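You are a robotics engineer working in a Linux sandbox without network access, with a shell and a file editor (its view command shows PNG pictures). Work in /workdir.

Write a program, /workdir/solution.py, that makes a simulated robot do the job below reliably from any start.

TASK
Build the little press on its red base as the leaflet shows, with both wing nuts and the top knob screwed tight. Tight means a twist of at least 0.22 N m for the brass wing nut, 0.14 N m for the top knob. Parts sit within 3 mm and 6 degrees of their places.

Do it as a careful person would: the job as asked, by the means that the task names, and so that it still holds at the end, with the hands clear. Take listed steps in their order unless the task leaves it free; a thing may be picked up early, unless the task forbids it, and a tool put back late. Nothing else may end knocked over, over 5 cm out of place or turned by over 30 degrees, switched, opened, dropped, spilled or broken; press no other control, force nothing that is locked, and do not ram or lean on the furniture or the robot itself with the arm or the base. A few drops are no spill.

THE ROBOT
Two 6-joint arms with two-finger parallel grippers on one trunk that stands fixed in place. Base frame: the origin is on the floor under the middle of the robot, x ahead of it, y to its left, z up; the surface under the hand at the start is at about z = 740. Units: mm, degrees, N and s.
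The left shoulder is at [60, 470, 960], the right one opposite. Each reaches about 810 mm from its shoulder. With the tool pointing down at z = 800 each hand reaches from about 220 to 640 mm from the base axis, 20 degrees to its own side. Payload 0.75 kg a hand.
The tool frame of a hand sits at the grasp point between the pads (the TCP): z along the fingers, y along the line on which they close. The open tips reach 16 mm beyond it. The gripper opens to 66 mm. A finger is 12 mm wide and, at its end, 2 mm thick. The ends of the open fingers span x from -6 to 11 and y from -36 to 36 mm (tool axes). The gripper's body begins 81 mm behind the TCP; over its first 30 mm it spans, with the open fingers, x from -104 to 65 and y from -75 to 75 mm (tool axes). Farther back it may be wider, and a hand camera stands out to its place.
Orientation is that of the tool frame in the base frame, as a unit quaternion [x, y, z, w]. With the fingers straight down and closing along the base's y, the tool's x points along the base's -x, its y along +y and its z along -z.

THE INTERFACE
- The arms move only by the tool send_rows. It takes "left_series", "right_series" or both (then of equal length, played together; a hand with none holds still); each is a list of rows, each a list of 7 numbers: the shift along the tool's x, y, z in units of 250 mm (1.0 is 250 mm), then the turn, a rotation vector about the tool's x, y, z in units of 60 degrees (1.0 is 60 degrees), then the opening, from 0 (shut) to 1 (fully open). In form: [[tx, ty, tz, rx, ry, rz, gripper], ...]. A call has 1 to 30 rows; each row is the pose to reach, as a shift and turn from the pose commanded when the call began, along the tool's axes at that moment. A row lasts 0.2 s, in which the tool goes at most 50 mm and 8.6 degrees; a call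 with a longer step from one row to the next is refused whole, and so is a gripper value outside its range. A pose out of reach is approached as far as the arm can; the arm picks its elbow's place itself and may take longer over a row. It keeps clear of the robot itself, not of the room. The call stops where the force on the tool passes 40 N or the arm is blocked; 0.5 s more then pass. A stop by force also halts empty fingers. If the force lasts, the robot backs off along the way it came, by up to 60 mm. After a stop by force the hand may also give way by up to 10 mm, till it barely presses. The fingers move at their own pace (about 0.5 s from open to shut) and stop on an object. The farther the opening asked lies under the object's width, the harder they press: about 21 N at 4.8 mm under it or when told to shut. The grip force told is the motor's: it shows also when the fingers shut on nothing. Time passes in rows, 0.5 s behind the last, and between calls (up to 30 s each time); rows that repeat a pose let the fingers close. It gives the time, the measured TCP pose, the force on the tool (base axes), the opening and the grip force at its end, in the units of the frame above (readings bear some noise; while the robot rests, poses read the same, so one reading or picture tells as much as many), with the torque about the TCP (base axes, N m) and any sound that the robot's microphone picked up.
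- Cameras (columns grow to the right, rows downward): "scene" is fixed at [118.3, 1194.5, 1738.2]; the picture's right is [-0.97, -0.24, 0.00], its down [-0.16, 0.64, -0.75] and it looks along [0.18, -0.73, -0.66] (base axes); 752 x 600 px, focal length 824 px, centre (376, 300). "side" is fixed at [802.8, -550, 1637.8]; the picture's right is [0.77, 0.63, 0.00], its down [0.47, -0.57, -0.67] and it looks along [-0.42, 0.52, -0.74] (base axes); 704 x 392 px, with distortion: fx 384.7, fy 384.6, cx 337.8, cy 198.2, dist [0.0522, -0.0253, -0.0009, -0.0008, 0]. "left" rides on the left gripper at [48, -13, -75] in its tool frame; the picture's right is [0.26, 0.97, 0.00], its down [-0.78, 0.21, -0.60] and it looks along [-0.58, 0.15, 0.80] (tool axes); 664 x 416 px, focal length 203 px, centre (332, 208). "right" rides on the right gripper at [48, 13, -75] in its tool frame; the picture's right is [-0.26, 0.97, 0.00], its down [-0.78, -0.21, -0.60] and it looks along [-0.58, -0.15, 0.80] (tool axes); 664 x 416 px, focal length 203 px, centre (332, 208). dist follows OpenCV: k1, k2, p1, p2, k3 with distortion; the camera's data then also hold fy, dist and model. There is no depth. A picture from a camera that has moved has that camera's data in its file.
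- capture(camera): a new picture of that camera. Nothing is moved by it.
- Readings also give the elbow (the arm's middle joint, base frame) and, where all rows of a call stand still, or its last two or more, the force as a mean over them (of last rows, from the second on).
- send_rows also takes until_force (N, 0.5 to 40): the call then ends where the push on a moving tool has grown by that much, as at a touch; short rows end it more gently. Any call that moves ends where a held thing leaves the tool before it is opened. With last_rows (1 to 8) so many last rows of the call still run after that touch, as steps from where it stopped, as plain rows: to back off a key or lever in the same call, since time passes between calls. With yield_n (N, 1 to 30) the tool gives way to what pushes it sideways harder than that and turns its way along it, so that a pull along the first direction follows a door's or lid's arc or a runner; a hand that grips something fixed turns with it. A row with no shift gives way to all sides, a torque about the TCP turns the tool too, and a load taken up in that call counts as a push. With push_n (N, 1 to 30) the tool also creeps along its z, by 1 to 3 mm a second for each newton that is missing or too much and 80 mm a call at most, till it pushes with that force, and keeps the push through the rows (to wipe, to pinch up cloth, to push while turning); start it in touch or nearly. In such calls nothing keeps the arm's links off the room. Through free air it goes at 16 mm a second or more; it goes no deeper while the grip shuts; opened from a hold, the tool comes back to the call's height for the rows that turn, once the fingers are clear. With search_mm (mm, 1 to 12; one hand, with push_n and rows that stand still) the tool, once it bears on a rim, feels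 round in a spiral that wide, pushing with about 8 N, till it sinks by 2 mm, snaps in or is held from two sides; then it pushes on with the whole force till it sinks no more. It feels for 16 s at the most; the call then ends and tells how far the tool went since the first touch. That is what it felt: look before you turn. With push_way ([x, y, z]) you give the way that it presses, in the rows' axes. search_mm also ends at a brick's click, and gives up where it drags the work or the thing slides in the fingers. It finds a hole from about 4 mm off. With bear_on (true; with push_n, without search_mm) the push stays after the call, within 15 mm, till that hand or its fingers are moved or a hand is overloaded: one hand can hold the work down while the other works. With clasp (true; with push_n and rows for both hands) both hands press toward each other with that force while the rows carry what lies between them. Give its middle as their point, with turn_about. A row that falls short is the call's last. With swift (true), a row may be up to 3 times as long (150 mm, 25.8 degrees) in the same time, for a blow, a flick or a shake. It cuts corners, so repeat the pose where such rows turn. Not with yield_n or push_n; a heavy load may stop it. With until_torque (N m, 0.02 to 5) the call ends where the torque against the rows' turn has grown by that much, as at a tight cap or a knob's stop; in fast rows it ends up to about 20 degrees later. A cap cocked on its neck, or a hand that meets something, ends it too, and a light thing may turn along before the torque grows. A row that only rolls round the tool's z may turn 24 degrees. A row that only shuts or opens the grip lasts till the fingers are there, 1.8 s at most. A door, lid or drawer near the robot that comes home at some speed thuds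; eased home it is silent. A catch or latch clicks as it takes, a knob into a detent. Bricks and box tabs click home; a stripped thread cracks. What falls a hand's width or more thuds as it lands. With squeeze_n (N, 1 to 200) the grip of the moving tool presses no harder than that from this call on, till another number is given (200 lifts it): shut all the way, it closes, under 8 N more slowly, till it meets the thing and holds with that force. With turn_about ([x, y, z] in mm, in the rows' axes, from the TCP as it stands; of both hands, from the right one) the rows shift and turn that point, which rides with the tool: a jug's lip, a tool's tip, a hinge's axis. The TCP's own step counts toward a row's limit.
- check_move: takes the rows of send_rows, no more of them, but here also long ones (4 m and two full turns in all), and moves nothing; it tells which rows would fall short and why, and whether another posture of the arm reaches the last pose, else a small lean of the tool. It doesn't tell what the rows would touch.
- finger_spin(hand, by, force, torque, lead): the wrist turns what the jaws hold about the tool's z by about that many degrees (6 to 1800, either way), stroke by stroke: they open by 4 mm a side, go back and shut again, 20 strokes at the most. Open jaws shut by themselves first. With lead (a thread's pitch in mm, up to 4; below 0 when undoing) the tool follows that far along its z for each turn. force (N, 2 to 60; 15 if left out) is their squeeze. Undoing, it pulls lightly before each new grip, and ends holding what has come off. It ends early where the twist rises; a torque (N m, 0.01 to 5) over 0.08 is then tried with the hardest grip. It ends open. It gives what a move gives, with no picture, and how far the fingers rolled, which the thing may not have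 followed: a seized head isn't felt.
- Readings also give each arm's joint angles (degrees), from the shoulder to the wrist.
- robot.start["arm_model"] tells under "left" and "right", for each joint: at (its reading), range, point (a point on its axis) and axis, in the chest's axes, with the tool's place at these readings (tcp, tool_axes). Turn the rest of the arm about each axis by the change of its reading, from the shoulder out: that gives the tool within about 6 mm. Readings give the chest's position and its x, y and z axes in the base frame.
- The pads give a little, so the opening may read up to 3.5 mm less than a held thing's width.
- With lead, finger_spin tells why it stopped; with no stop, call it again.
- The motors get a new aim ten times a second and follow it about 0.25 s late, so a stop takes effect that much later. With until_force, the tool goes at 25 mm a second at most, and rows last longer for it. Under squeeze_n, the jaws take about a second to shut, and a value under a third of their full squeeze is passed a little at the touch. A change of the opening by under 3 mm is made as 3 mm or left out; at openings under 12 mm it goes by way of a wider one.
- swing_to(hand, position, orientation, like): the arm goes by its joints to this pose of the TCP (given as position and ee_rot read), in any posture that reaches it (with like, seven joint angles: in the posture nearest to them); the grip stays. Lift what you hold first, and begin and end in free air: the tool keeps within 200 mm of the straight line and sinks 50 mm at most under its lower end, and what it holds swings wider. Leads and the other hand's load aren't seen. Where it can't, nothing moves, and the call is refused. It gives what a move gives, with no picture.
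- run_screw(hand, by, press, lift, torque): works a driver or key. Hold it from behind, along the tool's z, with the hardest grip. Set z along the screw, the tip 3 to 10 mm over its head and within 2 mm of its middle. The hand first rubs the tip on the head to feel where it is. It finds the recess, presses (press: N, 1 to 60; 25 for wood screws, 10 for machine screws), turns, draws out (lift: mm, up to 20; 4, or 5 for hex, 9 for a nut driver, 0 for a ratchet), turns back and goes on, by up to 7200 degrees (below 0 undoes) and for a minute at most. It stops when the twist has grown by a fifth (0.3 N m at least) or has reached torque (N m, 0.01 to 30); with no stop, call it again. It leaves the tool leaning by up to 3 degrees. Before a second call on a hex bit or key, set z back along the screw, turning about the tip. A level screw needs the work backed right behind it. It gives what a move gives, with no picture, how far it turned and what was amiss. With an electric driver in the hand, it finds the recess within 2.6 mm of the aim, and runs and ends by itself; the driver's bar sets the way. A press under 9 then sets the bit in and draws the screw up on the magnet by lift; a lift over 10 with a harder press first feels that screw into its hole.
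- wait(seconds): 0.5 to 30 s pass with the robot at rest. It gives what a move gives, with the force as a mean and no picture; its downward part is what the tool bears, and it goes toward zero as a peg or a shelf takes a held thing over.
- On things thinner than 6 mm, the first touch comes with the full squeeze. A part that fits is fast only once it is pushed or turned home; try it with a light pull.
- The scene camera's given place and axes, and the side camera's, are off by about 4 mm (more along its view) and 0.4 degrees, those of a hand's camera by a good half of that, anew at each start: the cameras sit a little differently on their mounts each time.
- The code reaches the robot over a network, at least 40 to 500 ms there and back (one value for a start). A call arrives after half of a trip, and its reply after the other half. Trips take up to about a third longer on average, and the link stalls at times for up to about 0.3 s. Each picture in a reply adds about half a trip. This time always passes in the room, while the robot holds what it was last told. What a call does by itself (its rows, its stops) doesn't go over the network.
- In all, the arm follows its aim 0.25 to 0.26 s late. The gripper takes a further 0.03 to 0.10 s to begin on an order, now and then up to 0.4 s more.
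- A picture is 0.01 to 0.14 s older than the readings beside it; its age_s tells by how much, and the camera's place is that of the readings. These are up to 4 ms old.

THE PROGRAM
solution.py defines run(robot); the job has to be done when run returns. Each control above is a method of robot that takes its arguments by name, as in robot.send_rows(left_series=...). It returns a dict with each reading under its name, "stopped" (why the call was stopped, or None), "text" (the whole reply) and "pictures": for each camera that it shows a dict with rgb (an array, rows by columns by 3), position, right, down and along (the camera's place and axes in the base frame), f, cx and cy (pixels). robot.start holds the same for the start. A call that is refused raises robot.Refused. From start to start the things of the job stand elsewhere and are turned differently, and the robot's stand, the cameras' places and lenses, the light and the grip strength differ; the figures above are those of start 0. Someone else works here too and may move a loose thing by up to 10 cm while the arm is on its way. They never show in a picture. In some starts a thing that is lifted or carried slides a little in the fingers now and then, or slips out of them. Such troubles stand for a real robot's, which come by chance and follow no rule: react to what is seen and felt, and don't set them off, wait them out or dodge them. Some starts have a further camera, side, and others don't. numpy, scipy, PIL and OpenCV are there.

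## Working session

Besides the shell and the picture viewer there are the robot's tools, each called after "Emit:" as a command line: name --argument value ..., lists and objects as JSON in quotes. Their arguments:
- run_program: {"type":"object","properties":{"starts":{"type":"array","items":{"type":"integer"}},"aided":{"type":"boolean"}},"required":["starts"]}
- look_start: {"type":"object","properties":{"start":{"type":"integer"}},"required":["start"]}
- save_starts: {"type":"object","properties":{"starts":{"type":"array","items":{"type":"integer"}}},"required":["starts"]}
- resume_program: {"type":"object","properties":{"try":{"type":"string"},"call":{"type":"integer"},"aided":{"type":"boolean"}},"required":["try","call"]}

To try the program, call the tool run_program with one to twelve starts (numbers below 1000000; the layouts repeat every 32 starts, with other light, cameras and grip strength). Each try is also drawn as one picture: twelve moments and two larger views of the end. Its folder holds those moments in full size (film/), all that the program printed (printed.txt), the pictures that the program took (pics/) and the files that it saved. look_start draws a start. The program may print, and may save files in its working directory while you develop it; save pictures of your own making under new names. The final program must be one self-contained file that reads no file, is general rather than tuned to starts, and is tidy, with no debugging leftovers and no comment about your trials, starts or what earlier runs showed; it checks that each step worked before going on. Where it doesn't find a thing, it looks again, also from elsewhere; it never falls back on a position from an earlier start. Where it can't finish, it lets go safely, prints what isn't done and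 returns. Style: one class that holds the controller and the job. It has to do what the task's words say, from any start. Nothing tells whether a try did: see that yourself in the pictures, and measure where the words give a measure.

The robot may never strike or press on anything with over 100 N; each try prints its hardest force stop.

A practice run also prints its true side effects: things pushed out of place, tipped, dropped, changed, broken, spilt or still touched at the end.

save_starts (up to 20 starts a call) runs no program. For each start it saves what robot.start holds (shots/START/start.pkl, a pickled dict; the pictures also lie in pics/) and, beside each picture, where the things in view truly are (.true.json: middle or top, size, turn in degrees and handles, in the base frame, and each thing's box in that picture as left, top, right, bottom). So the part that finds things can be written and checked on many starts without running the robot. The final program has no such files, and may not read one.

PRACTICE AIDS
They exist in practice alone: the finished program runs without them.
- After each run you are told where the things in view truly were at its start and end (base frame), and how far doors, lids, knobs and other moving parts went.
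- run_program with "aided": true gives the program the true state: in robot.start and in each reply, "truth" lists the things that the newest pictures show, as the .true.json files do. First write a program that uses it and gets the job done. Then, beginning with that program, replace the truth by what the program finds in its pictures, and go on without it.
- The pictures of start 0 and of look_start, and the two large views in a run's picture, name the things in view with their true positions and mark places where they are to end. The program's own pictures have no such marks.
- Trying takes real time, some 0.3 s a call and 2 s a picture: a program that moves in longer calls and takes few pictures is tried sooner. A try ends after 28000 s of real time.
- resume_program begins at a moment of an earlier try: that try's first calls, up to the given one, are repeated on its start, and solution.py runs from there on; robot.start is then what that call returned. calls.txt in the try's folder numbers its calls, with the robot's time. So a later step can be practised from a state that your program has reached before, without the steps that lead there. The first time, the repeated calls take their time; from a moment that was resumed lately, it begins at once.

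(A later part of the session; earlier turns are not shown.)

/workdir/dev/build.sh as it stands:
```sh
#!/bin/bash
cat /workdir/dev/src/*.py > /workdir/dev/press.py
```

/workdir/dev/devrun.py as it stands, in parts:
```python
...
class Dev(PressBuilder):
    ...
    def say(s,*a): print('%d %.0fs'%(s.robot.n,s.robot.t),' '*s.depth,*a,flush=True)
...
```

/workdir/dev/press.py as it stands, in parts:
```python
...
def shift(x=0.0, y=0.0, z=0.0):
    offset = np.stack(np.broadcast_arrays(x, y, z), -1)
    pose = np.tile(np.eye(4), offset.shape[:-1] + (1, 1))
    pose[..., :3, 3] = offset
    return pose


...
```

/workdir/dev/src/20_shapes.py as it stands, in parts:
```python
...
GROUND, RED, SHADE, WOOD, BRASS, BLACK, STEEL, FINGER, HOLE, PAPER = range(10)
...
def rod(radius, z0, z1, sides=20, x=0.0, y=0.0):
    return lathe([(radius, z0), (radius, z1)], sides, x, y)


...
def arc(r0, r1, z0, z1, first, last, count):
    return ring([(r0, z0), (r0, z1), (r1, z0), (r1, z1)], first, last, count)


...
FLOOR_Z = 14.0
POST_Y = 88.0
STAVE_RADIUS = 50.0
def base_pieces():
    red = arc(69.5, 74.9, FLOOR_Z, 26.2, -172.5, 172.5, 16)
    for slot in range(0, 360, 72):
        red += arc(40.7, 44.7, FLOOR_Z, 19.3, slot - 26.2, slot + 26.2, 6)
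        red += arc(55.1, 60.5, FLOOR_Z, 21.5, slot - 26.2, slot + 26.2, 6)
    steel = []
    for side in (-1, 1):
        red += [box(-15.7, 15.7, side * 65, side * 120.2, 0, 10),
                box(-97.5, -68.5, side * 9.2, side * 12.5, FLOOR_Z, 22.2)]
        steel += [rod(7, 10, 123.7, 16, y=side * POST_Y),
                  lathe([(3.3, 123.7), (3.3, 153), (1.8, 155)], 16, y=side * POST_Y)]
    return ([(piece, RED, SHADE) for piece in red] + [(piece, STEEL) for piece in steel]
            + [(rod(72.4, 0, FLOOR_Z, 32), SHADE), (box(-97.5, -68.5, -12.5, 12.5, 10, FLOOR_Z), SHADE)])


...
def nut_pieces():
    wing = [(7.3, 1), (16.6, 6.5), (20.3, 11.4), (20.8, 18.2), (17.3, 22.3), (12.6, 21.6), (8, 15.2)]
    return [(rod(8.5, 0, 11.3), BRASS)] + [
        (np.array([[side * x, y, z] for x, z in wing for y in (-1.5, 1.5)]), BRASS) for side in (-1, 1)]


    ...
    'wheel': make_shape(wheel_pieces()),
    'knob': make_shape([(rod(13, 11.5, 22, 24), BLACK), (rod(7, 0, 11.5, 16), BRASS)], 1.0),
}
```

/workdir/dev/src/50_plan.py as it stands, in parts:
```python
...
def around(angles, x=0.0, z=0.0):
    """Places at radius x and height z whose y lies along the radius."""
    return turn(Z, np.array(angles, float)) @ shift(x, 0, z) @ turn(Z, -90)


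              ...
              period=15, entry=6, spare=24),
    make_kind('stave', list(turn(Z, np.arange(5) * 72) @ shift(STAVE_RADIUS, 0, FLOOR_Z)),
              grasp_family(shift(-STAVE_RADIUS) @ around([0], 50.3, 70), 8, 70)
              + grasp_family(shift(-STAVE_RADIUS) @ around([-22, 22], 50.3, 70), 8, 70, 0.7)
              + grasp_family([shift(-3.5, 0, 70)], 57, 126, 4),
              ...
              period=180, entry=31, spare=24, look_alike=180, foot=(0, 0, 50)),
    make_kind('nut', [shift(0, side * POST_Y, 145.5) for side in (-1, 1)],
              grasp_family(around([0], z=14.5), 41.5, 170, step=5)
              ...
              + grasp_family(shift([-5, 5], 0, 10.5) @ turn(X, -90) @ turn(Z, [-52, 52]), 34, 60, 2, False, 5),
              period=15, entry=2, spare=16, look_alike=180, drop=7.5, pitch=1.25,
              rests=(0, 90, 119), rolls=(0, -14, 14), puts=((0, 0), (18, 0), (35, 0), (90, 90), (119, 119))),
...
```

```bash
cd /workdir/dev; cat src/65_hands.py
```

```text
    def bodies(self, *without):
        """The shapes and poses of all that stands on the table."""
        fixed = [(SHAPES[name], pose) for name, pose in (('base', self.base), ('leaflet', self.leaflet))
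                 if pose is not None]
        away = (*without, *(arm.held for arm in self.arms))
        return fixed + [(part.kind.shape, part.pose) for part in self.parts if all(part is not it for it in away)]

    def forget(self, part):
        self.parts = [other for other in self.parts if other is not part]

    def travel(self, arm, tool):
        """Takes the tool to a pose through free air, with the other arm out of the way."""
        for other in self.arms:
            if other is not arm:
                self.park(other)
        self.go_round(arm, joints_for(arm, tool))

    def park(self, arm):
        if not arm.parked:
            self.go_round(arm, PARKED * arm.mirror)
            arm.parked = True

    @staticmethod
    def outline(arm):
        """Points on the fingers and on what they hold."""
        points = finger_points(max(arm.gap, arm.opening * FULL_GAP))
        return np.vstack([points, apply(arm.grip, arm.held.kind.points)]) if arm.held else points

    def go_round(self, arm, joints):
        path = room_in_joints(joints) > -8 and find_path(arm, joints, self.outline(arm), height_map(self.bodies()))
        if not path:
            raise RuntimeError('there is no free way')
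        arm.parked = False
        self.drive(arm, path, hold=1)

    def slide(self, arm, *goals):
        """Takes the tool through poses along straight lines."""
        path = [arm.joints]
        for goal in goals:
            path += list(straight(arm, tool_pose(arm, path[-1]), goal))
        self.drive(arm, path[1:])

    def stand_off(self, arm, tool, away):
        """A tool pose drawn back along its axis, or upward where there is more room that way."""
        ways = [away * np.array(way) for way in (-tool[:3, Z], (0, 0, 1), -tool[:3, Z] / 2)]
        tools = np.array([shift(*way) @ tool for way in ways])
        joints = joints_for(arm, tools)
        clear = arm_clearance(arm, np.nan_to_num(joints), self.outline(arm), height_map(self.bodies()))
        return tools[(np.minimum(clear, 6) + np.minimum(room_in_joints(joints) + 5, 0) * 5 - (0, 0.5, 3)).argmax()]

    def back_off(self, arm, away):
        self.slide(arm, self.stand_off(arm, tool_pose(arm), away))

    def nudge(self, arm, ways, twist=0.0, point=FINGERTIP):
        """Shifts a point of the tool by each of the ways in turn, and turns it about the upright.

        The sideways part is left to the wrist, whose joints have the least play.
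        """
        aim = forward(arm.aim)
        wrist, lever = apply(aim, -HAND[:3, 3]), aim[:3, :3] @ (point + HAND[:3, 3])
        poses = []
        for way in np.reshape(ways, (-1, 3)):
            spin = (np.radians(twist) * lever + (-way[1], way[0], 0)) / lever[2]
            rise = shift(z=way[2] - np.cross(spin, lever)[2])
            poses.append(rise @ from_twist(np.r_[wrist, np.degrees(spin)]) @ shift(*-wrist) @ aim)
        aims = backward(np.array(poses))
        if np.isnan(aims).any():
            raise RuntimeError('it is out of reach')
        if self.send(arm, aims):
            raise RuntimeError('the arm was stopped on its way')

    @staticmethod
    def miss(arm, goal, point):
        tool = tool_pose(arm)
        return apply(goal, point) - apply(tool, point), to_twist(goal @ inverse(tool))[3:]

    @staticmethod
    def upward_force(arm):
        return arm.reply[arm.side + '_contact_force'][2]

    def bears(self, arm):
        return self.upward_force(arm) > arm.free_force + 4

    def step_down(self, arm, goal, point, depth):
        """One step down, steered toward goal. Returns how far the tool sank."""
        way, spin = self.miss(arm, goal, point)
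        self.nudge(arm, (*np.clip(0.7 * way[:2], -2, 2), -depth), 0.6 * spin[2], point)
        sunk = self.miss(arm, goal, point)[0][2] - way[2]
        if depth > 1 and sunk > 0.7 * depth:
            arm.free_force = np.clip((arm.free_force + self.upward_force(arm)) / 2, 2, 8)
        return sunk

    def settle(self, arm, goal, within, below, point=FINGERTIP):
        """Brings the tool to a pose from above, till a point of it is within so much sideways and in height."""
        touches = 0
        for step in range(14):
            way, spin = self.miss(arm, goal, point)
            aside, loose = np.hypot(*way[:2]), 1 + step / 10 + 0.5 * (touches > 0)
            if (aside < within * loose and abs(spin[2]) < (within + 0.3) * loose
                    and -below - 2.5 * (touches > 0) < way[2] < below * loose):
                return
            if touches > 1 or not -14 < way[2] < below * loose or aside > 7 or np.linalg.norm(spin) > 3:
                self.slide(arm, *[shift(z=up) @ goal for up in ((16, 7) if way[2] > -14 else (7,))])
                touches = 0
            else:
                depth = max(-0.6 * way[2], 0)
                stuck = self.step_down(arm, goal, point, depth) < 0.5 * depth
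                touches = touches + 1 if stuck and self.bears(arm) else 0
        raise RuntimeError('the hand does not come to rest in its place')

    def lower(self, arm, goal, point, slack=0.0):
        """Steers the tool down till it bears on something. Returns how high over goal it stays."""
        while (height := -self.miss(arm, goal, point)[0][2]) > -6 and slack < (3 if self.bears(arm) else 13):
            slack = max(slack + 2.5 - self.step_down(arm, goal, point, 2.5), 0)
        return height

    def wiggle(self, arm, radius, point):
        angles = np.arange(1, 17) * np.pi / 4
        radii = radius * np.minimum(1, np.linspace(0.4, 1.4, 16))
        ways = np.c_[radii * np.cos(angles), radii * np.sin(angles), 0 * angles]
        self.nudge(arm, np.vstack([ways, np.zeros(3)]), 0, point)

    # -------------------------------------------------------------- looking

    def look(self, arm):
        picture = self.robot.capture(camera=arm.side)['pictures'][arm.side]
        arm.joints = backward(inverse(arm.shoulder) @ given_pose(picture) @ inverse(arm.given_mount))
        view = make_view(picture, tool_pose(arm) @ arm.mount)
        hide_fingers(view, arm.mount, arm.gap)
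        return view

    def fixed_view(self, camera):
        picture = self.robot.capture(camera=camera)['pictures'][camera]
        return make_view(picture, given_pose(picture))

    def fixed_views(self):
        """Pictures of the cameras in the room, each set right by the base once that is known."""
        views = [self.fixed_view(camera) for camera in self.cameras]
        return views if self.base is None else self.set_right(views)

    def set_right(self, views):
        sound = []
        for view in views:
            fit = fit_base(view, self.base, spread(10, 10, 4, .3, .3, .3), 25, self.bodies()[2:])
            if fit.quality > 0.25 and fit.weight > 80:
                view.pose = self.base @ inverse(fit.pose) @ view.pose
                sound.append(view)
        return sound

    def survey(self, round_number):
        """Pictures of the whole table, from other places in each round."""
        views = []
        for arm in self.arms:
            self.set_opening(arm, FULL_GAP)
            for joints in SURVEY + ELSEWHERE[round_number % len(ELSEWHERE)]:
                with suppress(RuntimeError):
                    self.travel(arm, tool_pose(arm, joints * arm.mirror))
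                    views.append(self.look(arm))
            self.park(arm)
        return views + self.fixed_views()

    def take_stock(self):
        """Finds the loose parts: those that are still where they were, and the others anew."""
        for round_number in range(len(ELSEWHERE)):
            views = self.survey(round_number)
            if round_number == 0:
                self.leaflet = next(pose for pose in (find_leaflet(views, self.base), self.leaflet) if pose is not None)
                self.parts = [part for part in self.parts if part.seat is not None or self.is_there(part, views)]
            for kind in KINDS.values():
                self.find_missing(kind, views)
            if len(self.parts) == sum(len(kind.seats) for kind in KINDS.values()):
                return

    def is_there(self, part, views):
        others = self.bodies(part)
        fits = [fit_part(view, part.kind, part.pose, spread(1, 1, 1, .5, .5, 1), others)
                for view in nearest_views(views, part.kind, spot_of(part.kind, part.pose), others)]
        return bool(fits) and np.mean([fit.quality for fit in fits]) > 0.35

    def find_missing(self, kind, views):
        missing = len(kind.seats) - sum(part.kind is kind for part in self.parts)
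        for place in self.hints(kind, views) if missing else ():
            if all(np.linalg.norm(apply(part.pose, part.kind.middle)[:2] - place) > 15 for part in self.parts):
                pose, quality = identify(views, kind, place, self.bodies())
                self.parts.append(SimpleNamespace(kind=kind, pose=pose, seat=None, done=False))

    def measure(self, view, part, guesses, slides, doubt):
        """Fits a part to a picture, from its present pose and from the likeliest of the guesses."""
        others = self.bodies(part)
        fit = fit_part(view, part.kind, part.pose, doubt, others)
        for guess in search_shape([view], part.kind.shape, guesses, slides, others)[:2]:
            if np.abs(to_twist(inverse(fit.pose) @ guess)).max() > 2:
                other = fit_part(view, part.kind, guess, 4 * doubt, others)
                if other.sound and other.quality > fit.quality + 0.03:
                    fit = other
        if fit.sound:
            part.pose = fit.pose
        return fit

    def measure_lying(self, arm, part, reach):
        """Measures a part that has been lying about, in whichever way it may have come to lie."""
        view, kind = self.look(arm), part.kind
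        fit = self.measure(view, part, [part.pose], level_slides(reach, 1.5), spread(2, 2, 1, 1, 1, 4))
        other, = fit_resting([view], kind, spot_of(kind, part.pose), reach, self.bodies(part))
        if other.sound and other.quality > fit.quality + 0.03:
            part.pose = other.pose
        elif not fit.sound:
            self.forget(part)
            raise RuntimeError('it is not where it was')

    def measure_held(self, arm, view, *grips):
        """Measures how a part sits in the fingers, in which it may have slid or swung."""
        part, tool = arm.held, tool_pose(arm)
        part.pose = tool @ arm.grip
        swings = np.r_[turn(Y, np.arange(-24, 25, 8)), turn(X, np.array([-18, -12, -6, 6, 12, 18]))]
        guesses = [*shift(*PAD) @ swings @ shift(*-PAD) @ arm.grip, *grips]
        lever = np.kron(np.eye(2), part.pose[:3, :3]) @ carry_over(inverse(arm.grip) @ shift(*PAD))
        doubt = lever @ spread(1.5, .15, 1.5, .7, 1.5, .2 + arm.plan.width / 50) @ lever.T
        self.measure(view, part, tool @ np.array(guesses), level_slides(6, 1) @ tool[:3, [X, Z, Y]].T, doubt)
        arm.grip = inverse(tool) @ part.pose

    def base_error(self, view, others):
        """The move that takes the base from where it is to where this picture has it."""
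        fit = fit_shape(view, SHAPES['base'], self.base, spread(.7, .7, .7, .15, .15, .15), others, (3, 2, 2))
        return fit.pose @ inverse(self.base) if fit.quality > 0.3 else np.eye(4)

    def sight_seat(self, arm, part, place):
        """Measures a part that should be at a place in the press. Returns its offset and the base's error."""
        view, kind = self.look(arm), part.kind
        error = self.base_error(view, self.bodies()[2:])
        part.pose = error @ place @ turn(Z, yaw_of(inverse(place) @ part.pose) if kind.round else 0)
        spins = turn(Z, np.arange(0, 180, 15)) if kind.name == 'nut' else np.eye(4)[None]
        guesses = [shift(z=up) @ part.pose @ spin for up in (0, 6, 12) for spin in spins]
        fit = self.measure(view, part, guesses, level_slides(5, 1), spread(1, 1, 1.5, 1.5, 1.5, 2))
        part.pose = inverse(error) @ part.pose
        if not fit.sound:
            self.forget(part)
            raise RuntimeError('it is not in its place')
        return to_twist(part.pose @ inverse(place) @ shift(*place[:3, 3]))[:3] - place[:3, 3], error

    # -------------------------------------------------------------- taking and setting down

    @staticmethod
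    def grasp_pose(plan):
        """The tool pose for a grasp on a part as it lies, with the fingertips clear of the table."""
        part, level = plan.part, levelled(plan.part) @ plan.grasp
        tool = shift(*apply(part.pose @ plan.grasp, PAD) - apply(level, PAD)) @ level
        lowest = apply(tool, finger_points(plan.width + part.kind.spare))[:, 2].min()
        return shift(z=max(TABLE_Z + 1.5 - lowest, 0)) @ tool

    def pick_up(self, plan):
        """Takes a part in the planned grasp. Returns False if it lies otherwise than the plan assumed."""
        arm, part, planned = plan.arm, plan.part, self.grasp_pose(plan)
        self.set_opening(arm, FULL_GAP)
        self.travel(arm, self.stand_off(arm, planned, 95 if part.kind.name == 'beam' else 60))
        self.measure_lying(arm, part, 20)
        change = to_twist(inverse(planned) @ self.grasp_pose(plan))
        if np.linalg.norm(change[:3]) > 9 or np.linalg.norm(change[3:]) > 12:
            return False
        self.set_opening(arm, plan.width + part.kind.spare)
        self.slide(arm, self.stand_off(arm, self.grasp_pose(plan), 25))
        self.measure(self.look(arm), part, [part.pose], level_slides(6, 1), spread(2, 2, .7, .7, .7, 4))
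        goal = self.grasp_pose(plan)
        self.settle(arm, goal, 1.0, 2.0)
        if tilt_of(part.pose) > 45 and apply(goal, FINGERTIP)[2] < TABLE_Z + 8:
            self.lower(arm, goal, FINGERTIP)
            self.drive(arm, [arm.joints], ease=True)
        self.set_gap(arm, 0, hold=2)
        if not plan.width - 5 < arm.gap < plan.width + 3 or arm.gap < plan.width / 2:
            self.set_gap(arm, plan.width + part.kind.spare)
            raise RuntimeError('the grip missed')
        untouched = inverse(tool_pose(arm)) @ part.pose
        off = to_twist(shift(*-PAD) @ untouched @ plan.grasp @ shift(*PAD))
        arm.held, arm.plan, plan.origin = part, plan, part.pose
        arm.grip = shift(*PAD) @ from_twist(off * (1, 0, 1, 1, 1, 0)) @ shift(*-PAD) @ inverse(plan.grasp)
        self.slide(arm, shift(z=18) @ tool_pose(arm))
        self.measure_held(arm, self.look(arm), untouched)
        return True

    @staticmethod
    def tool_for(arm, target):
        """The tool pose that puts the held part at target; a round part may stay turned as it is."""
        spin = yaw_of(arm.plan.grasp @ arm.grip) if arm.held.kind.round else 0
        return target @ turn(Z, spin) @ inverse(arm.grip)

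    def let_go(self, arm, spare):
        part = arm.held
        part.pose = tool_pose(arm) @ arm.grip
        self.drive(arm, [arm.joints], ease=True)
        arm.held, arm.free_force = None, 3.5
        self.set_gap(arm, arm.plan.width + spare, hold=1)
        self.back_off(arm, 85 if part.kind.name == 'beam' else 45)

    def set_down(self, arm, target):
        self.travel(arm, shift(z=25) @ self.tool_for(arm, target))
        self.measure_held(arm, self.look(arm))
        goal = self.tool_for(arm, target)
        self.slide(arm, shift(z=6) @ goal)
        self.lower(arm, goal, arm.grip[:3, 3])
        self.let_go(arm, arm.held.kind.spare)

    def relay(self, plan):
        """Sets the held part down on the table, to be taken again in another grasp."""
        self.set_down(plan.arm, plan.target)
        plan.part.pose = plan.rest
        self.measure_lying(plan.arm, plan.part, 20)

    # -------------------------------------------------------------- fitting parts into the press

    def sight_place(self, arm, target):
        """Looks at the held part and at the base. Returns the tool pose that puts the part at target."""
        view = self.look(arm)
        self.measure_held(arm, view)
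        error = self.base_error(view, self.bodies()[2:] + [(arm.held.kind.shape, arm.held.pose)])
        return self.tool_for(arm, error @ target)

    def bring_in(self, plan):
        """Lowers the held part into its place."""
        arm, kind = plan.arm, plan.part.kind
        self.travel(arm, shift(z=kind.entry + 25) @ self.tool_for(arm, plan.target))
        for _ in range(4):
            goal = self.sight_place(arm, plan.target)
            self.slide(arm, *[shift(z=kind.entry + up) @ goal for up in (20, 11)])
            goal = self.sight_place(arm, plan.target)
            point = apply(arm.grip, kind.foot)
            self.settle(arm, shift(z=kind.entry + 6) @ goal, 0.7, 4, point)
            left = self.lower(arm, goal, point)
            for radius in (2, 3.5):
                if left > 2.5:
                    self.wiggle(arm, radius, point)
                    left = self.lower(arm, goal, point, 2)
            if left < 2.5 and (not kind.pitch or self.catch_thread(arm, point)):
                return
            self.slide(arm, shift(z=kind.entry + 12 - max(left, 0)) @ tool_pose(arm))
        raise RuntimeError('it does not go in')

    def catch_thread(self, arm, point):
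        """Gives the held part its first turn on the stud, and tries with a light pull whether it holds."""
        tool = tool_pose(arm)
        axis = apply(tool, point)
        turns = turn(Z, -np.linspace(0, FIRST_TURN, 10)[1:])
        path = joints_for(arm, shift(*axis - (0, 0, 2)) @ turns @ shift(*-axis) @ tool)
        self.drive(arm, path[np.logical_and.accumulate(room_in_joints(path) > -7)], free=False)
        height = apply(tool_pose(arm), point)[2]
        for _ in range(12):
            self.nudge(arm, (0, 0, 3), 0, point)
            if self.upward_force(arm) < -10:
                return True
            if apply(tool_pose(arm), point)[2] > height + 4:
                break
        return False

    def fit_in(self, plan):
        arm, part, kind = plan.arm, plan.part, plan.part.kind
        self.bring_in(plan)
        self.let_go(arm, kind.spare if kind.pitch else min(kind.spare, 16))
        place = plan.target if kind.pitch else shift(z=-kind.drop) @ plan.target
        off, _ = self.sight_seat(arm, part, place)
        turned = 0 if kind.round else abs(yaw_of(inverse(place) @ part.pose))
        if np.hypot(*off[:2]) > 3 or abs(off[2]) > 3.5 or max(tilt_of(part.pose), turned) > 6:
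            raise RuntimeError('it does not sit right')
        part.pose = place @ turn(Z, yaw_of(inverse(place) @ part.pose) if kind.round else 0)
        part.seat, part.done = plan.seat, not kind.pitch
        self.shunned[kind.name][:] = 0
```

```bash
cd /workdir/dev; cat src/70_job.py; cat devrun.py
```

```text
    # -------------------------------------------------------------- screwing

    def driver_pose(self, part, axis_at, gap):
        """The arm and tool pose, as upright as reach allows, from which the wrist can turn a part."""
        layers, choices = height_map(self.bodies(part)), []
        for arm in self.arms:
            toward = axis_at - arm.shoulder[:3, 3]
            bearing = np.degrees(np.arctan2(toward[1], toward[0]))
            for lean in np.arange(0, 41, 2.0):
                rise = 0.33 * lean if part.kind.name == 'nut' else 0
                tool = shift(*axis_at + (0, 0, rise)) @ turn(Z, bearing) @ turn(Y, -lean) @ DOWN @ shift(z=-10)
                joints = np.tile(joints_for(arm, tool), (9, 1))
                joints[:, 5] = np.linspace(-160, 160, 9)
                if min(room_in_joints(joints[4]), room_in_joints(joints_for(arm, tool @ shift(z=-32))) + 7) > 2:
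                    clear = arm_clearance(arm, joints, finger_points(gap) - (0, 0, 8), layers).min()
                    choices.append((lean + 30 * (clear < 0), lean, arm, tool_pose(arm, joints[4])))
        if not choices:
            raise RuntimeError('it is out of reach')
        return min(choices, key=lambda choice: choice[0])[1:]

    def turn_wrist(self, arm, posture, roll, first=False, **options):
        """Rolls the wrist to an angle, with first only once the fingers have moved."""
        self.send(arm, [arm.aim] * first + [np.r_[posture, roll]], **options)
        return arm.reply['stopped']

    @staticmethod
    def twist(arm):
        """The torque with which the wrist tightens, in N m."""
        return -np.dot(arm.reply[arm.side + '_ft_torque'], tool_pose(arm)[:3, Z])

    def take_over(self, arm, tool, part, gap, roll):
        """Brings the open fingers round a part on its stud. Returns the motors' aims but for the roll."""
        self.set_opening(arm, gap)
        tool = tool @ turn(Z, roll)
        self.travel(arm, tool @ shift(z=-32))
        off, error = self.sight_seat(arm, part, part.pose)
        self.slide(arm, error @ tool @ shift(z=-8))
        self.settle(arm, error @ tool, 1.0, 1.5, np.array([0, 0, 10.0]))
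        return arm.aim[:5].copy()

    def tighten(self, arm, posture, target, last):
        """Rolls on in small steps while the twist grows. Returns the greatest twist."""
        twists = [0.0]
        while arm.aim[5] < last and sum(twists[-2:]) < 2 * target and twists[-1] < target + 0.06:
            self.turn_wrist(arm, posture, arm.aim[5] + 3.5)
            twists.append(self.twist(arm))
            if len(twists) > 7 and max(twists[-4:]) < 0.12:
                break
        return max(np.convolve(twists + [0], (0.5, 0.5), 'valid').max(), twists[-1] - 0.06)

    def screw_nut(self, part, seat):
        """Runs a wing nut down with the fingers set like a fork beside its boss, and tightens it."""
        lean, arm, tool = self.driver_pose(part, seat[:3, 3] + (0, 0, 11), 56)
        wings = yaw_of(inverse(tool) @ part.pose)
        posture = self.take_over(arm, tool, part, 56, wrap(wings + 75, 180) - 75)
        free = yaw_of(inverse(tool) @ part.pose)
        for _ in range(20):
            start = wrap(free + 75, 180) - 75
            self.set_opening(arm, 56)
            self.turn_wrist(arm, posture, start, True)
            self.set_opening(arm, 26)
            self.turn_wrist(arm, posture, max(start, min(start + 60, -70)), True)
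            while arm.aim[5] < 100 and self.turn_wrist(arm, posture, 105, until_torque=0.12):
                if self.tighten(arm, posture, TIGHT['nut'], 166) >= TIGHT['nut']:
                    self.turn_wrist(arm, posture, arm.joints[5] - 12)
                    return arm
            free = arm.joints[5] - 50
            self.turn_wrist(arm, posture, arm.joints[5] - 8)
        raise RuntimeError('it does not come tight')

    def screw_knob(self, part, seat):
        """Runs the knob down in a light grip, which slips when it seats, and tightens it in a hard one."""
        lean, arm, tool = self.driver_pose(part, seat[:3, 3] + (0, 0, 20), 40)
        swing = np.interp(lean, (6, 20), (150, 45))
        posture = self.take_over(arm, tool, part, 40, -swing)
        turns = 5.0
        for _ in range(12):
            for _ in range(round(turns * 180 / swing)):
                self.stroke(arm, posture, -swing, 8)
                self.turn_wrist(arm, posture, swing)
            turns = 0.8
            self.stroke(arm, posture, -30, 200)
            if self.tighten(arm, posture, TIGHT['knob'], 45) >= TIGHT['knob']:
                self.set_gap(arm, 40)
                return arm
        self.set_gap(arm, 40)
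        raise RuntimeError('it does not come tight')

    def stroke(self, arm, posture, roll, squeeze):
        """Lets go of the knob, rolls back and grips it anew."""
        self.set_opening(arm, 40)
        self.turn_wrist(arm, posture, roll, True, squeeze_n=200)
        self.set_gap(arm, 0, squeeze_n=squeeze)

    def screw_down(self, part):
        seat = self.base @ part.kind.seats[part.seat]
        arm = (self.screw_nut if part.kind.name == 'nut' else self.screw_knob)(part, seat)
        self.back_off(arm, 40)
        off, _ = self.sight_seat(arm, part, seat)
        part.pose = seat @ turn(Z, yaw_of(inverse(seat) @ part.pose))
        if off[2] > 3.5:
            raise RuntimeError('it is not down on its seat')
        part.done = True

    # -------------------------------------------------------------- planning

    def loose(self, kind):
        return [part for part in self.parts if part.kind is kind and part.seat is None]

    def open_seats(self, kind):
        taken = [part.seat for part in self.parts if part.kind is kind]
        return [number for number in range(len(kind.seats)) if number not in taken]

    def start_costs(self, part, layers):
        kind = part.kind
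        costs = grasp_costs(self.arms, kind, levelled(part)[None], kind.spare, 15, layers)[0]
        return costs + kind.costs + self.shunned[kind.name]

    def plan_direct(self, part, number, layers):
        """The best move that takes a part straight to a seat."""
        goals, at_goals = goal_costs(self.arms, part.kind, self.base @ part.kind.seats[number], layers)
        upright = 0 if tilt_of(part.pose) < 12 else np.inf
        plan = plan_leg(self.arms, part, self.start_costs(part, layers), goals, goals, at_goals + upright)
        plan.seat = number
        return plan

    def plan_relay(self, parts, number, press):
        """The best move that sets one of the parts down where it can be taken on to a seat of this press."""
        kind = parts[0].kind
        _, at_goals = goal_costs(self.arms, kind, self.base @ kind.seats[number], height_map(press))
        layers = height_map(self.bodies() + press)
        relays = relay_costs(self.arms, kind, at_goals, layers, all(tilt_of(part.pose) < 12 for part in parts))
        return cheapest(plan_leg(self.arms, part, self.start_costs(part, height_map(self.bodies(part))), *relays)
                        for part in parts)

    def plan_fitting(self, kind):
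        """The next move for a part of this kind, toward the seat that is hardest to get at."""
        press = self.bodies(*[part for part in self.parts if part.seat is None])
        layers = height_map(press)
        at_seats = {number: goal_costs(self.arms, kind, self.base @ kind.seats[number], layers)[1].min()
                    for number in self.open_seats(kind)}
        number = max(at_seats, key=at_seats.get)
        best = cheapest(self.plan_direct(part, number, height_map(self.bodies(part))) for part in self.loose(kind))
        if best.cost > at_seats[number] + RELAY_COST + 1:
            best = cheapest([best, self.plan_relay(self.loose(kind), number, press)])
        if not np.isfinite(best.cost):
            raise RuntimeError('no grasp can be found for it')
        return best

    def plan_ahead(self, kind):
        """A move that sets aside a part of a later step which the growing press would shut in, or None."""
        kinds = list(KINDS.values())
        for step in range(list(KINDS).index(kind.name) + 1, len(kinds)):
            press = [(earlier.shape, self.base @ seat) for earlier in kinds[:step] for seat in earlier.seats]
            gone = [part for part in self.parts if part.kind.name in list(KINDS)[:step]]
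            for part in self.loose(kinds[step]):
                then = self.start_costs(part, height_map(self.bodies(part, *gone) + press)).min()
                if then > 8 and then > self.start_costs(part, height_map(self.bodies(part))).min() + 4:
                    plan = self.plan_relay([part], 0, press + self.bodies(*self.parts))
                    if plan.cost < 40:
                        return plan
        return None

    def shun(self, plan):
        """Makes a grasp that has failed, and those like it, dearer."""
        kind = plan.part.kind
        apart = to_twist(inverse(plan.grasp) @ kind.grasps)
        like = np.exp(-np.square(apart / np.repeat([15, 25], 3)).sum(1))
        self.shunned[kind.name][[arm is plan.arm for arm in self.arms]] += 2.5 * like

    # -------------------------------------------------------------- the job

    def get_bearings(self):
        views = [make_view(picture, given_pose(picture)) for picture in self.robot.start['pictures'].values()]
        for arm in self.arms:
            self.park(arm)
        fixed = self.fixed_views()
        self.base = find_base(fixed)
        if self.base is None:
            self.base = find_base(views + fixed + [self.look(arm) for arm in self.arms])
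        if self.base is None:
            self.base = find_base(self.survey(0))
        if self.base is None:
            raise RuntimeError('the base is nowhere to be seen')
        self.leaflet = self.base @ shift(225)
        self.leaflet = next(pose for pose in (find_leaflet(self.set_right(fixed) or fixed, self.base), self.leaflet)
                            if pose is not None)
        for arm in self.arms:
            self.calibrate_on_base(arm)
        self.take_stock()

    def undone(self):
        """The kinds of part that are not yet all in place, in the leaflet's order."""
        return [kind for kind in KINDS.values()
                if sum(part.kind is kind and part.done for part in self.parts) < len(kind.seats)]

    def advance(self, kind):
        """Makes the next move of the step for this kind of part."""
        for part in self.parts:
            if part.seat is not None and not part.done:
                return self.screw_down(part)
        if not self.loose(kind):
            raise RuntimeError('it is nowhere to be seen')
        plan = self.plan_ahead(kind) or self.plan_fitting(kind)
        try:
            if self.pick_up(plan):
                (self.relay if plan.seat is None else self.fit_in)(plan)
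        except RuntimeError:
            if any(part is plan.part for part in self.parts):
                self.shun(plan)
            raise

    def withdraw(self):
        """Puts back what the hands hold and takes them clear."""
        for arm in self.arms:
            if arm.held:
                with suppress(RuntimeError):
                    self.slide(arm, shift(z=arm.held.kind.entry + 15) @ tool_pose(arm))
                with suppress(RuntimeError):
                    self.set_down(arm, arm.plan.origin)
            if not arm.parked:
                with suppress(RuntimeError):
                    if not arm.held and arm.opening == 0:
                        self.set_gap(arm, arm.gap + 10, squeeze_n=200)
                    self.back_off(arm, 40)
                self.park(arm)

    def build(self):
        self.get_bearings()
        setbacks = 0
        for _ in range(MOST_MOVES):
            if not self.undone() or setbacks > MOST_SETBACKS:
                return
            kind = self.undone()[0]
            try:
                self.advance(kind)
            except RuntimeError as trouble:
                print(f'{kind.name}: {trouble}')
                setbacks += 1
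                self.withdraw()
                self.take_stock()

    def run(self):
        try:
            self.build()
        except (RuntimeError, self.robot.Refused) as trouble:
            print(f'Cannot go on: {trouble}')
        with suppress(RuntimeError, self.robot.Refused):
            self.withdraw()
        names = [kind.name for kind in self.undone()]
        print('Not done: ' + ', '.join(names) if names else 'The press is built.')


def run(robot):
    PressBuilder(robot).run()
import os
os.environ['OMP_NUM_THREADS']='1'; os.environ['OPENBLAS_NUM_THREADS']='1'
from dbg import *
import copy, traceback, sys, resource
cv2.setNumThreads(1)
class Proxy:
    def __init__(s,robot): s.r=robot; s.n=0; s.start=robot.start; s.Refused=robot.Refused; s.truth=robot.start.get('truth'); s.last=robot.start; s.t=0; s.calls=[]; s.log=print
    def __getattr__(s,name):
        f=getattr(s.r,name)
        def call(**kw):
            r=f(**kw); s.n+=1
            if r.get('truth'): s.truth=r['truth']
            if 'time_s' in r: s.t=r['time_s']
            if name!='capture': s.last=r
            s.calls.append((s.n,name,kw,{k:v for k,v in r.items() if k not in('pictures','text') and (k!='truth' or not s.calls or v!=s.seen)})); s.seen=r.get('truth')
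            if r.get('stopped'): s.log('STOPPED',r['stopped'][:110])
            odd=[l for l in r.get('text','').split('\n') if l and not l.startswith(('time_s','left','right','chest','stopped','truth'))]
            if odd and name!='capture': s.log('TEXT',str(odd)[:200])
            return r
        return call
def short(T): return '[%.1f %.1f %.1f y%.0f t%.0f]'%(*T[:3,3],yaw_of(T),tilt_of(T))
def traced(name,show=lambda s,*a,**k:''):
    def method(s,*a,**k):
        s.say('>',name,show(s,*a,**k)); s.depth+=1
        try: r=getattr(PressBuilder,name)(s,*a,**k)
        except RuntimeError as e: s.say('!!',name,e); raise
        finally: s.depth-=1
        if isinstance(r,(bool,float,np.floating)): s.say('<',name,r if isinstance(r,bool) else round(float(r),2))
        return r
    return method
class Dev(PressBuilder):
    truth_hints=False; skip=(); limit=1e9
    def __init__(s,robot,resume=None,**options):
        p=Proxy(robot); s.robot=p; s.depth=0; s.trace=None; p.log=s.say; os.makedirs('views',exist_ok=True); os.makedirs('ck',exist_ok=True)
        if resume:
            st=pickle.load(open(f'/workdir/runs/{resume}.pkl','rb')); p.n=st.pop('n'); s.__dict__.update(st); s.depth=0
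            for part in s.parts: part.kind=KINDS[part.kind]
            for a in s.arms: a.plan=None
        else: super().__init__(p)
        s.resumed=bool(resume); s.__dict__.update(options)
    def say(s,*a): print('%d %.0fs'%(s.robot.n,s.robot.t),' '*s.depth,*a,flush=True)
    def checkpoint(s):
        if any(a.held for a in s.arms): return
        kinds=[p.kind for p in s.parts]; plans=[a.plan for a in s.arms]; replies=[a.reply for a in s.arms]
        for p in s.parts: p.kind=p.kind.name
        for a in s.arms: a.plan=None; a.reply={k:v for k,v in a.reply.items() if k not in('pictures','truth')}
        st={k:v for k,v in s.__dict__.items() if k not in('robot','trace')}; st['n']=s.robot.n
        pickle.dump(st,open(f'ck/{s.robot.n}.pkl','wb'))
        for p,k in zip(s.parts,kinds): p.kind=k
        for a,p,r in zip(s.arms,plans,replies): a.plan=p; a.reply=r
    def keep(s,view):
        arm=view.arm
        if not hasattr(view,'png'): view.png=cv2.imencode('.png',view.rgb)[1],cv2.imencode('.png',view.hidden)[1]
        d=dict(rgb=view.png[0],hidden=view.png[1],focal=view.focal,centre=view.centre,size=view.size,pose=view.pose,white=view.white,fits=view.fits,
               bodies=[('base',s.base)]*(s.base is not None)+[(p.kind.name,p.pose) for p in s.parts],truth=view.truth,leaflet=s.leaflet,side=None)
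        if arm: d.update(side=arm.side,gap=arm.gap,mount=arm.mount,joints=arm.joints,tool=tool_pose(arm),held=arm.held and arm.held.kind.name,grip=arm.grip)
        pickle.dump(d,open('views/%04d.pkl'%view.n,'wb'))
    def look(s,arm):
        v=super().look(arm); v.n=s.robot.n; v.arm=arm; v.fits=[]; v.truth=s.robot.truth; s.keep(v); return v
    def fixed_view(s,camera):
        v=super().fixed_view(camera); v.n=s.robot.n; v.arm=None; v.fits=[]; v.truth=s.robot.truth; s.keep(v); return v
    def set_right(s,views):
        out=super().set_right(views)
        for v in out: s.keep(v)
        if len(out)<len(views): s.say('fixed views dropped',len(views)-len(out))
        return out
    def survey(s,k):
        views=super().survey(k); s.say('SURVEY',k,[v.n for v in views]); return views
    def tell(s,name,pose):
        c=[t for t in s.robot.truth or [] if NAMES.get(t['name'])==name]
        if not c: return ''
        t=min(c,key=lambda t:np.linalg.norm(true_pose(t)[:3,3]-pose[:3,3]))
        return 'true %s y%d t%d z%s'%(np.array(t['centre']).astype(int),t['yaw'],t['tilt'],np.array(t['foot_top_z']).astype(int))
    def hints(s,kind,views):
        if not s.truth_hints: return super().hints(kind,views)
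        T={}
        for v in views:
            for t in v.truth or []:
                if NAMES.get(t['name'])==kind.name and all(np.hypot(*np.subtract(k,t['centre'][:2]))>5 for k in T): T[tuple(t['centre'][:2])]=t
        return [np.array(k)+np.random.uniform(-3,3,2) for k in T]
    def take_stock(s):
        t0=time.process_time(); before=list(s.parts); traced('take_stock')(s)
        s.say('stock cpu %.0f'%(time.process_time()-t0),len(s.parts),'parts; leaflet',short(s.leaflet))
        for p in s.parts:
            if all(p is not o for o in before): s.say('   new',p.kind.name,short(p.pose),s.tell(p.kind.name,p.pose))
    def measure(s,view,part,*a):
        before=part.pose; f=super().measure(view,part,*a)
        view.fits.append((part.kind.name,before,f.pose,f.quality)); s.keep(view)
        s.say('fit',part.kind.name,'q%.2f w%d'%(f.quality,f.weight),short(f.pose),'moved',to_twist(inverse(before)@f.pose).round(1),s.tell(part.kind.name,f.pose))
        return f
    def measure_lying(s,arm,part,reach):
        super().measure_lying(arm,part,reach); s.say('lies',short(part.pose))
    def measure_held(s,arm,*a):
        super().measure_held(arm,*a); s.say('in hand',to_twist(shift(*-PAD)@arm.grip@arm.plan.grasp@shift(*PAD)).round(1))
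    def sight_base(s,arm,view):
        before=view.pose; n=len(arm.sightings); f=super().sight_base(arm,view)
        view.fits.append(('base',s.base,f.pose,f.quality)); s.keep(view)
        s.say('base',arm.side,'q%.2f w%d'%(f.quality,f.weight),'pred',to_twist(inverse(s.base)@f.pose).round(1),len(arm.sightings)>n)
        return f
    def base_error(s,view,others):
        e=super().base_error(view,others); view.fits.append(('base',s.base,e@s.base,0)); s.keep(view); s.say('base error',to_twist(inverse(s.base)@e@s.base).round(1)); return e
    def sight_seat(s,*a):
        r=super().sight_seat(*a); s.say('seat off',r[0].round(1)); return r
    def settle(s,arm,goal,within,below,point=FINGERTIP):
        s.trace=(goal,point,[])
        try: super().settle(arm,goal,within,below,point)
        finally: t=s.trace; s.trace=None; s.say('settle',' '.join(t[2]),s.miss(arm,goal,point)[1].round(1),'elbow %d'%arm.joints[2])
    def lower(s,arm,goal,point,*a):
        s.trace=(goal,point,[])
        try: return super().lower(arm,goal,point,*a)
        finally: t=s.trace; s.trace=None; s.say('lower',' '.join(t[2]),s.miss(arm,goal,point)[1].round(1))
    def slide(s,arm,*a,**k):
        super().slide(arm,*a,**k)
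        if s.trace: s.trace[2].append('S(%.1f %.1f %.1f)'%(*-s.miss(arm,*s.trace[:2])[0],))
    def nudge(s,arm,*a,**k):
        super().nudge(arm,*a,**k)
        if s.trace: s.trace[2].append('(%.1f %.1f %.1f|%.0f)'%(*-s.miss(arm,*s.trace[:2])[0],arm.reply[arm.side+'_contact_force'][2]))
    def wiggle(s,arm,*a,**k):
        z=tool_pose(arm)[2,3]; super().wiggle(arm,*a,**k); s.say('wiggle sank %.1f'%(z-tool_pose(arm)[2,3]))
    def set_gap(s,arm,gap,**kw):
        super().set_gap(arm,gap,**kw); s.say('gap',round(gap,1),'->',arm.gap,'force',arm.reply[arm.side+'_grasp_force'])
    def turn_wrist(s,arm,posture,roll,*a,**k):
        r=super().turn_wrist(arm,posture,roll,*a,**k)
        s.say('roll %.1f -> %.1f twist %.2f gap %.1f'%(roll,arm.joints[5],s.twist(arm),arm.gap),'F',arm.reply[arm.side+'_contact_force'],'z %.1f'%tool_pose(arm)[2,3],s.tell(s.screwing.kind.name,s.screwing.pose)); return r
    def driver_pose(s,part,*a):
        s.screwing=part; r=super().driver_pose(part,*a); s.say('driver',r[1].side,'lean',r[0]); return r
    def undone(s): return [k for k in super().undone() if k.name not in s.skip]
    def get_bearings(s):
        if s.resumed: return
        super().get_bearings(); s.say('BASE',s.base[:2,3].round(1))
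        for a in s.arms: s.say(a.side,'errors',a.errors.round(1))
    def advance(s,kind):
        if s.robot.t>s.limit: raise TimeoutError
        s.checkpoint(); s.t0=time.process_time(); s.say('ADVANCE',kind.name); super().advance(kind)
    pick_up=traced('pick_up',lambda s,p:'%s %s cost %.1f seat %s lean %d %d w%.0f %s -> %s cpu %.0f'%(p.part.kind.name,p.arm.side,p.cost,p.seat,180-tilt_of(p.part.pose@p.grasp),180-tilt_of(p.target@p.grasp),p.width,short(p.part.pose),short(p.target),time.process_time()-s.t0))
    for _n in 'relay fit_in catch_thread screw_down tighten withdraw'.split(): locals()[_n]=traced(_n)
    def finish(s):
        pickle.dump(s.robot.calls,open('calls.pkl','wb')); s.say('cpu %.0f s, %d MB'%(time.process_time(),resource.getrusage(0).ru_maxrss/1024))
def guarded(d,f=lambda d:d.run()):
    try: f(d)
    except Exception: traceback.print_exc(file=sys.stdout)
    d.finish()
def start_number(): return int(os.getcwd().split('start')[-1])
```

```bash
cd /workdir/dev; cat dbg.py; cat bench.py | head -60; grep -h SURVEY ../runs/022_*/printed.txt | head -30; ls ../runs | tr '\n' ' '
```

```text
import pickle, glob, time, json
import press
from press import *
from common import load, truth, sheet, gam, plot
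np.set_printoptions(suppress=True,linewidth=200,precision=2)
def logs(*names): return [r for n in names for r in pickle.load(open(f'/workdir/runs/{n}/log.pkl','rb'))]
def campose(p): return from_axes(p['position'],[p[a] for a in('right','down','along')])
def nominal_mount(h):
    s=1 if h=='left' else -1
    return from_axes([47.6,-12.5*s,-75],np.array([[.2563*s,-.7756,-.5769],[.9666,.2056*s,.153*s],[0,-.5968,.8024]]).T)
def overlay(view,items,others=(),scale=3,crop=None,pad=12,g=.7,text=None):
    B=inverse(view.pose); items=[(s,B@T) for s,T in items]; others=[(s,B@T) for s,T in others]
    pts=[expected_edges(view,sh,T,[o for o in items if o[1] is not T]+others,most=4000).pixels for sh,T in items]; u=np.vstack(pts) if pts else np.zeros((0,2))
    if crop is None: crop=np.r_[np.maximum(u.min(0)-pad,0),np.minimum(u.max(0)+pad,view.size)].astype(int) if len(u) else (0,0,*view.size)
    crop=np.array(crop)
    im=gam(view.rgb[crop[1]:crop[3],crop[0]:crop[2]],g)
    if scale>20: scale=scale/max(im.shape[:2])
    im=cv2.resize(im,None,fx=scale,fy=scale,interpolation=cv2.INTER_CUBIC)
    for k,p in enumerate(pts):
        for q in (p-crop[:2]+.5)*scale-.5: cv2.circle(im,(int(q[0]*4),int(q[1]*4)),4,[(0,255,0),(0,255,255),(0,90,255),(255,0,255)][k%4],-1,cv2.LINE_AA,2)
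    if text: cv2.putText(im,text,(4,14),0,.5,(255,255,255),3); cv2.putText(im,text,(4,14),0,.5,(0,0,200),1)
    return im
NAMES={'drain plate':'plate','stave panel':'stave','press hoop':'hoop','press beam':'beam','hand wheel':'wheel','brass wing nut':'nut','top knob':'knob','leaflet':'leaflet'}
def true_pose(t):
    c=np.array(t['centre'],float); R=turn(Z,t['yaw']); k=NAMES[t['name']]
    if k=='nut':
        R=R@turn(X,t['tilt']); return shift(*c)@R@shift(z=-11.5)
    return shift(*c)@R@shift(z=-t['size'][2]/2 if t['tilt'] or t['foot_top_z'][0]!=740 else 740-c[2])
def load_view(run,n):
    d=pickle.load(open(f'/workdir/runs/{run}/views/%04d.pkl'%n,'rb')); v=SimpleNamespace(**d); v.rgb=cv2.imdecode(d['rgb'],1); v.hidden=cv2.imdecode(d['hidden'],0); v.n=n
    add_tones(v); return v
def view_numbers(run): return sorted(int(f[-8:-4]) for f in glob.glob(f'/workdir/runs/{run}/views/*.pkl'))
from dbg import *
import sys
cv2.setNumThreads(1)
def records(runs):
    for run in runs:
        for n in view_numbers(run):
            d=pickle.load(open(f'/workdir/runs/{run}/views/%04d.pkl'%n,'rb'))
            F=[f for f in d['fits'] if f[0]!='base']
            if not F: continue
            mode='held' if d.get('held') else 'seat' if any(f[0]=='base' for f in d['fits']) else 'lying'
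            yield run,n,mode,F[0],d
def others_of(d,f):
    return [(SHAPES[k],T) for k,T in d['bodies'] if not(k==f[0] and min(np.abs(T-f[2]).max(),np.abs(T-f[1]).max())<1e-6 or k==f[0] and d.get('held') is None and np.linalg.norm(T[:3,3]-f[2][:3,3])<4)]
def truth_of(d,name,pose):
    c=[t for t in d['truth'] if NAMES.get(t['name'])==name]
    m=apply(pose,KINDS[name].middle)
    return min(c,key=lambda t:np.linalg.norm(t['centre']-m)) if c else None
R22=['022_start%d'%s for s in(1,2,4,5,8,10,6,7,9,11)]
if __name__=='__main__':
  for run,n,mode,f,d in records(R22):
    if mode!='seat': continue
    v=load_view(run,n); kind=KINDS[f[0]]; O=others_of(d,f); t=truth_of(d,f[0],f[1])
    f0=fit_part(v,kind,f[1],spread(.6,.6,.6,.6,.6,1.5),O)
    spins=turn(Z,np.arange(0,180,15)) if kind.name=='nut' else np.eye(4)[None]
    if kind.name=='nut':
        G=search_shape([v],kind.shape,f[1]@spins,level_slides(1,1),O)[:2]; f0=max([fit_part(v,kind,g,spread(.4,.4,.6,.4,.4,5),O) for g in G],key=lambda x:x.quality)
    A=[fit_part(v,kind,g,spread(2,2,3,3,3,4),O) for g in search_shape([v],kind.shape,[shift(z=u)@f0.pose for u in(0,6,12)],level_slides(5,1),O)]
    print(run[9:],n,f[0],'true z%d t%d'%(t['foot_top_z'][0],t['tilt']),'exp %.0f'%f[1][2,3],'old q%.2f %s'%(f[3],(f[2]-f[1])[:3,3].round(0)),'| tight q%.2f w%d %s'%(f0.quality,f0.weight,(f0.pose-f[1])[:3,3].round(1)),'|',' '.join('q%.2f w%d %s'%(a.quality,a.weight,(a.pose-f[1])[:3,3].round(0).astype(int)) for a in sorted(A,key=lambda a:-a.quality)[:2]))
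49 132s   SURVEY 0 [31, 33, 35, 37, 40, 42, 44, 46, 48]
165 345s   SURVEY 0 [147, 149, 151, 153, 156, 158, 160, 162, 164]
269 527s   SURVEY 0 [251, 253, 255, 257, 260, 262, 264, 266, 268]
330 646s   SURVEY 0 [312, 314, 316, 318, 321, 323, 325, 327, 329]
456 888s   SURVEY 0 [438, 440, 442, 444, 447, 449, 451, 453, 455]
480 954s   SURVEY 0 [462, 464, 466, 468, 471, 473, 475, 477, 479]
50 138s   SURVEY 0 [32, 34, 36, 38, 41, 43, 45, 47, 49, 50]
48 111s   SURVEY 0 [30, 32, 34, 36, 39, 41, 43, 45, 47, 48]
280 469s   SURVEY 0 [262, 264, 266, 268, 271, 273, 275, 277, 279, 280]
452 746s   SURVEY 0 [434, 436, 438, 440, 443, 445, 447, 449, 451, 452]
472 786s   SURVEY 1 [454, 456, 458, 460, 463, 465, 467, 469, 471, 472]
492 821s   SURVEY 2 [474, 476, 478, 480, 483, 485, 487, 489, 491, 492]
512 857s   SURVEY 0 [494, 496, 498, 500, 503, 505, 507, 509, 511, 512]
532 897s   SURVEY 1 [514, 516, 518, 520, 523, 525, 527, 529, 531, 532]
552 932s   SURVEY 2 [534, 536, 538, 540, 543, 545, 547, 549, 551, 552]
572 968s   SURVEY 0 [554, 556, 558, 560, 563, 565, 567, 569, 571, 572]
592 1008s   SURVEY 1 [574, 576, 578, 580, 583, 585, 587, 589, 591, 592]
612 1043s   SURVEY 2 [594, 596, 598, 600, 603, 605, 607, 609, 611, 612]
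48 116s   SURVEY 0 [30, 32, 34, 36, 39, 41, 43, 45, 47, 48]
267 441s   SURVEY 0 [249, 251, 253, 255, 258, 260, 262, 264, 266, 267]
341 556s   SURVEY 0 [323, 325, 327, 329, 332, 334, 336, 338, 340, 341]
361 600s   SURVEY 0 [343, 345, 347, 349, 352, 354, 356, 358, 360, 361]
381 643s   SURVEY 0 [363, 365, 367, 369, 372, 374, 376, 378, 380, 381]
401 688s   SURVEY 0 [383, 385, 387, 389, 392, 394, 396, 398, 400, 401]
421 731s   SURVEY 0 [403, 405, 407, 409, 412, 414, 416, 418, 420, 421]
48 121s   SURVEY 0 [30, 32, 34, 36, 39, 41, 43, 45, 47, 48]
225 401s   SURVEY 0 [207, 209, 211, 213, 216, 218, 220, 222, 224, 225]
260 476s   SURVEY 0 [242, 244, 246, 248, 251, 253, 255, 257, 259, 260]
281 529s   SURVEY 0 [263, 265, 267, 269, 272, 274, 276, 278, 280, 281]
301 575s   SURVEY 1 [283, 285, 287, 289, 292, 294, 296, 298, 300, 301]
003_start5 004_start0 005_start0 006_start0 006_start11 006_start14 006_start5 007_start0 008_start0 009_start0 010_start0 011_start0 012_start0 013_start0 014_start0 015_start0 016_start0 017_start0 018_start0 019_start0 020_start0 021_start0 022_start1 022_start10 022_start11 022_start2 022_start4 022_start5 022_start6 022_start7 022_start8 022_start9 mock_start0 mock_start14 mock_start3 
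```

```bash
cd /workdir/dev; python - <<'E'
import re
p='src/20_shapes.py'; s=open(p).read()
s=s.replace("""    wing = [(7.3, 1), (16.6, 6.5), (20.3, 11.4), (20.8, 18.2), (17.3, 22.3), (12.6, 21.6), (8, 15.2)]
    return [(rod(8.5, 0, 11.3), BRASS)] + [
        (np.array([[side * x, y, z] for x, z in wing for y in (-1.5, 1.5)]), BRASS) for side in (-1, 1)]""",
"""    wing = [(6.3, 1.75), (17.1, 6.5), (20.5, 12.1), (20.5, 18.6), (17, 22.4), (13.1, 22.1), (9, 15)]
    return [(rod(8.8, 0, 11), BRASS)] + [
        (np.array([[side * x, y, z] for x, z in wing for y in (-1.8, 1.8)]), BRASS) for side in (-1, 1)]""")
s=s.replace("arc(55.1, 60.5,","arc(55.4, 60.5,").replace("[(rod(13, 11.5, 22, 24), BLACK), (rod(7, 0, 11.5, 16), BRASS)]","[(rod(13.4, 10.8, 22.2, 24), BLACK), (rod(7, 0, 10.8, 16), BRASS)]")
open(p,'w').write(s)
p='src/50_plan.py'; s=open(p).read()
s=s.replace("around([0], 50.3, 70)","around([0], 49.9, 70)").replace("around([-22, 22], 50.3, 70)","around([-22.6, 22.6], 49.9, 70)").replace("shift(STAVE_RADIUS, 0, FLOOR_Z)","shift(STAVE_RADIUS - 0.3, 0, FLOOR_Z)").replace("side * POST_Y, 145.5","side * POST_Y, 146")
s=s.replace("drop=7.5, pitch=1.25","drop=7, pitch=1.25")
open(p,'w').write(s)
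p='devrun.py'; s=open(p).read()
s=s.replace("""    def say(s,*a): print('%d %.0fs'%(s.robot.n,s.robot.t),' '*s.depth,*a,flush=True)""","""    def say(s,*a):
        with open('log.txt','a') as f: print('%d %.0fs'%(s.robot.n,s.robot.t),' '*s.depth,*a,file=f)""")
open(p,'w').write(s)
E
./build.sh; cat show.py | head -30; python show.py 022_start2 30 32 34 36 39 41 43 45 47 48 full raw cols=3 size=640
```

```text
from dbg import *
import sys
# show.py run n1 n2 ... [raw] [full] [cols=3] [size=600]
run=sys.argv[1]; opt=dict(a.split('=') if '=' in a else (a,1) for a in sys.argv[2:] if not a[0].isdigit()); N=view_numbers(run); ns=[]
for a in sys.argv[2:]:
    if a[0].isdigit(): lo,hi=(a.split('-')*2)[:2]; ns+=[n for n in N if int(lo)<=n<=int(hi)]
ims=[]
for n in ns:
    v=load_view(run,n); items=[(SHAPES[f[0]],f[2]) for f in v.fits if f[0] in SHAPES]
    if 'guess' in opt: items=[(SHAPES[f[0]],f[1]) for f in v.fits if f[0] in SHAPES]
    others=[(SHAPES[k],T) for k,T in v.bodies if not any(k==f[0] and np.linalg.norm(T[:3,3]-f[2][:3,3])<15 for f in v.fits)]
    if 'all' in opt: items+=others; others=[]
    crop=(0,0,*v.size) if 'full' in opt else (tuple(map(int,opt['crop'].split(','))) if 'crop' in opt else None)
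    if 'raw' in opt and crop is None and items:
        u=np.vstack([expected_edges(v,sh,inverse(v.pose)@T,[]).pixels for sh,T in items]); crop=np.r_[np.maximum(u.min(0)-12,0),np.minimum(u.max(0)+12,v.size)].astype(int) if len(u) else None
    ims.append(overlay(v,[] if 'raw' in opt else items,others,int(opt.get('size',600)),crop,text='%d '%n+' '.join('%s %.2f'%(f[0],f[3]) for f in v.fits)))
sheet(ims,int(opt.get('cols',3)),opt.get('out','a')+'.png')
```

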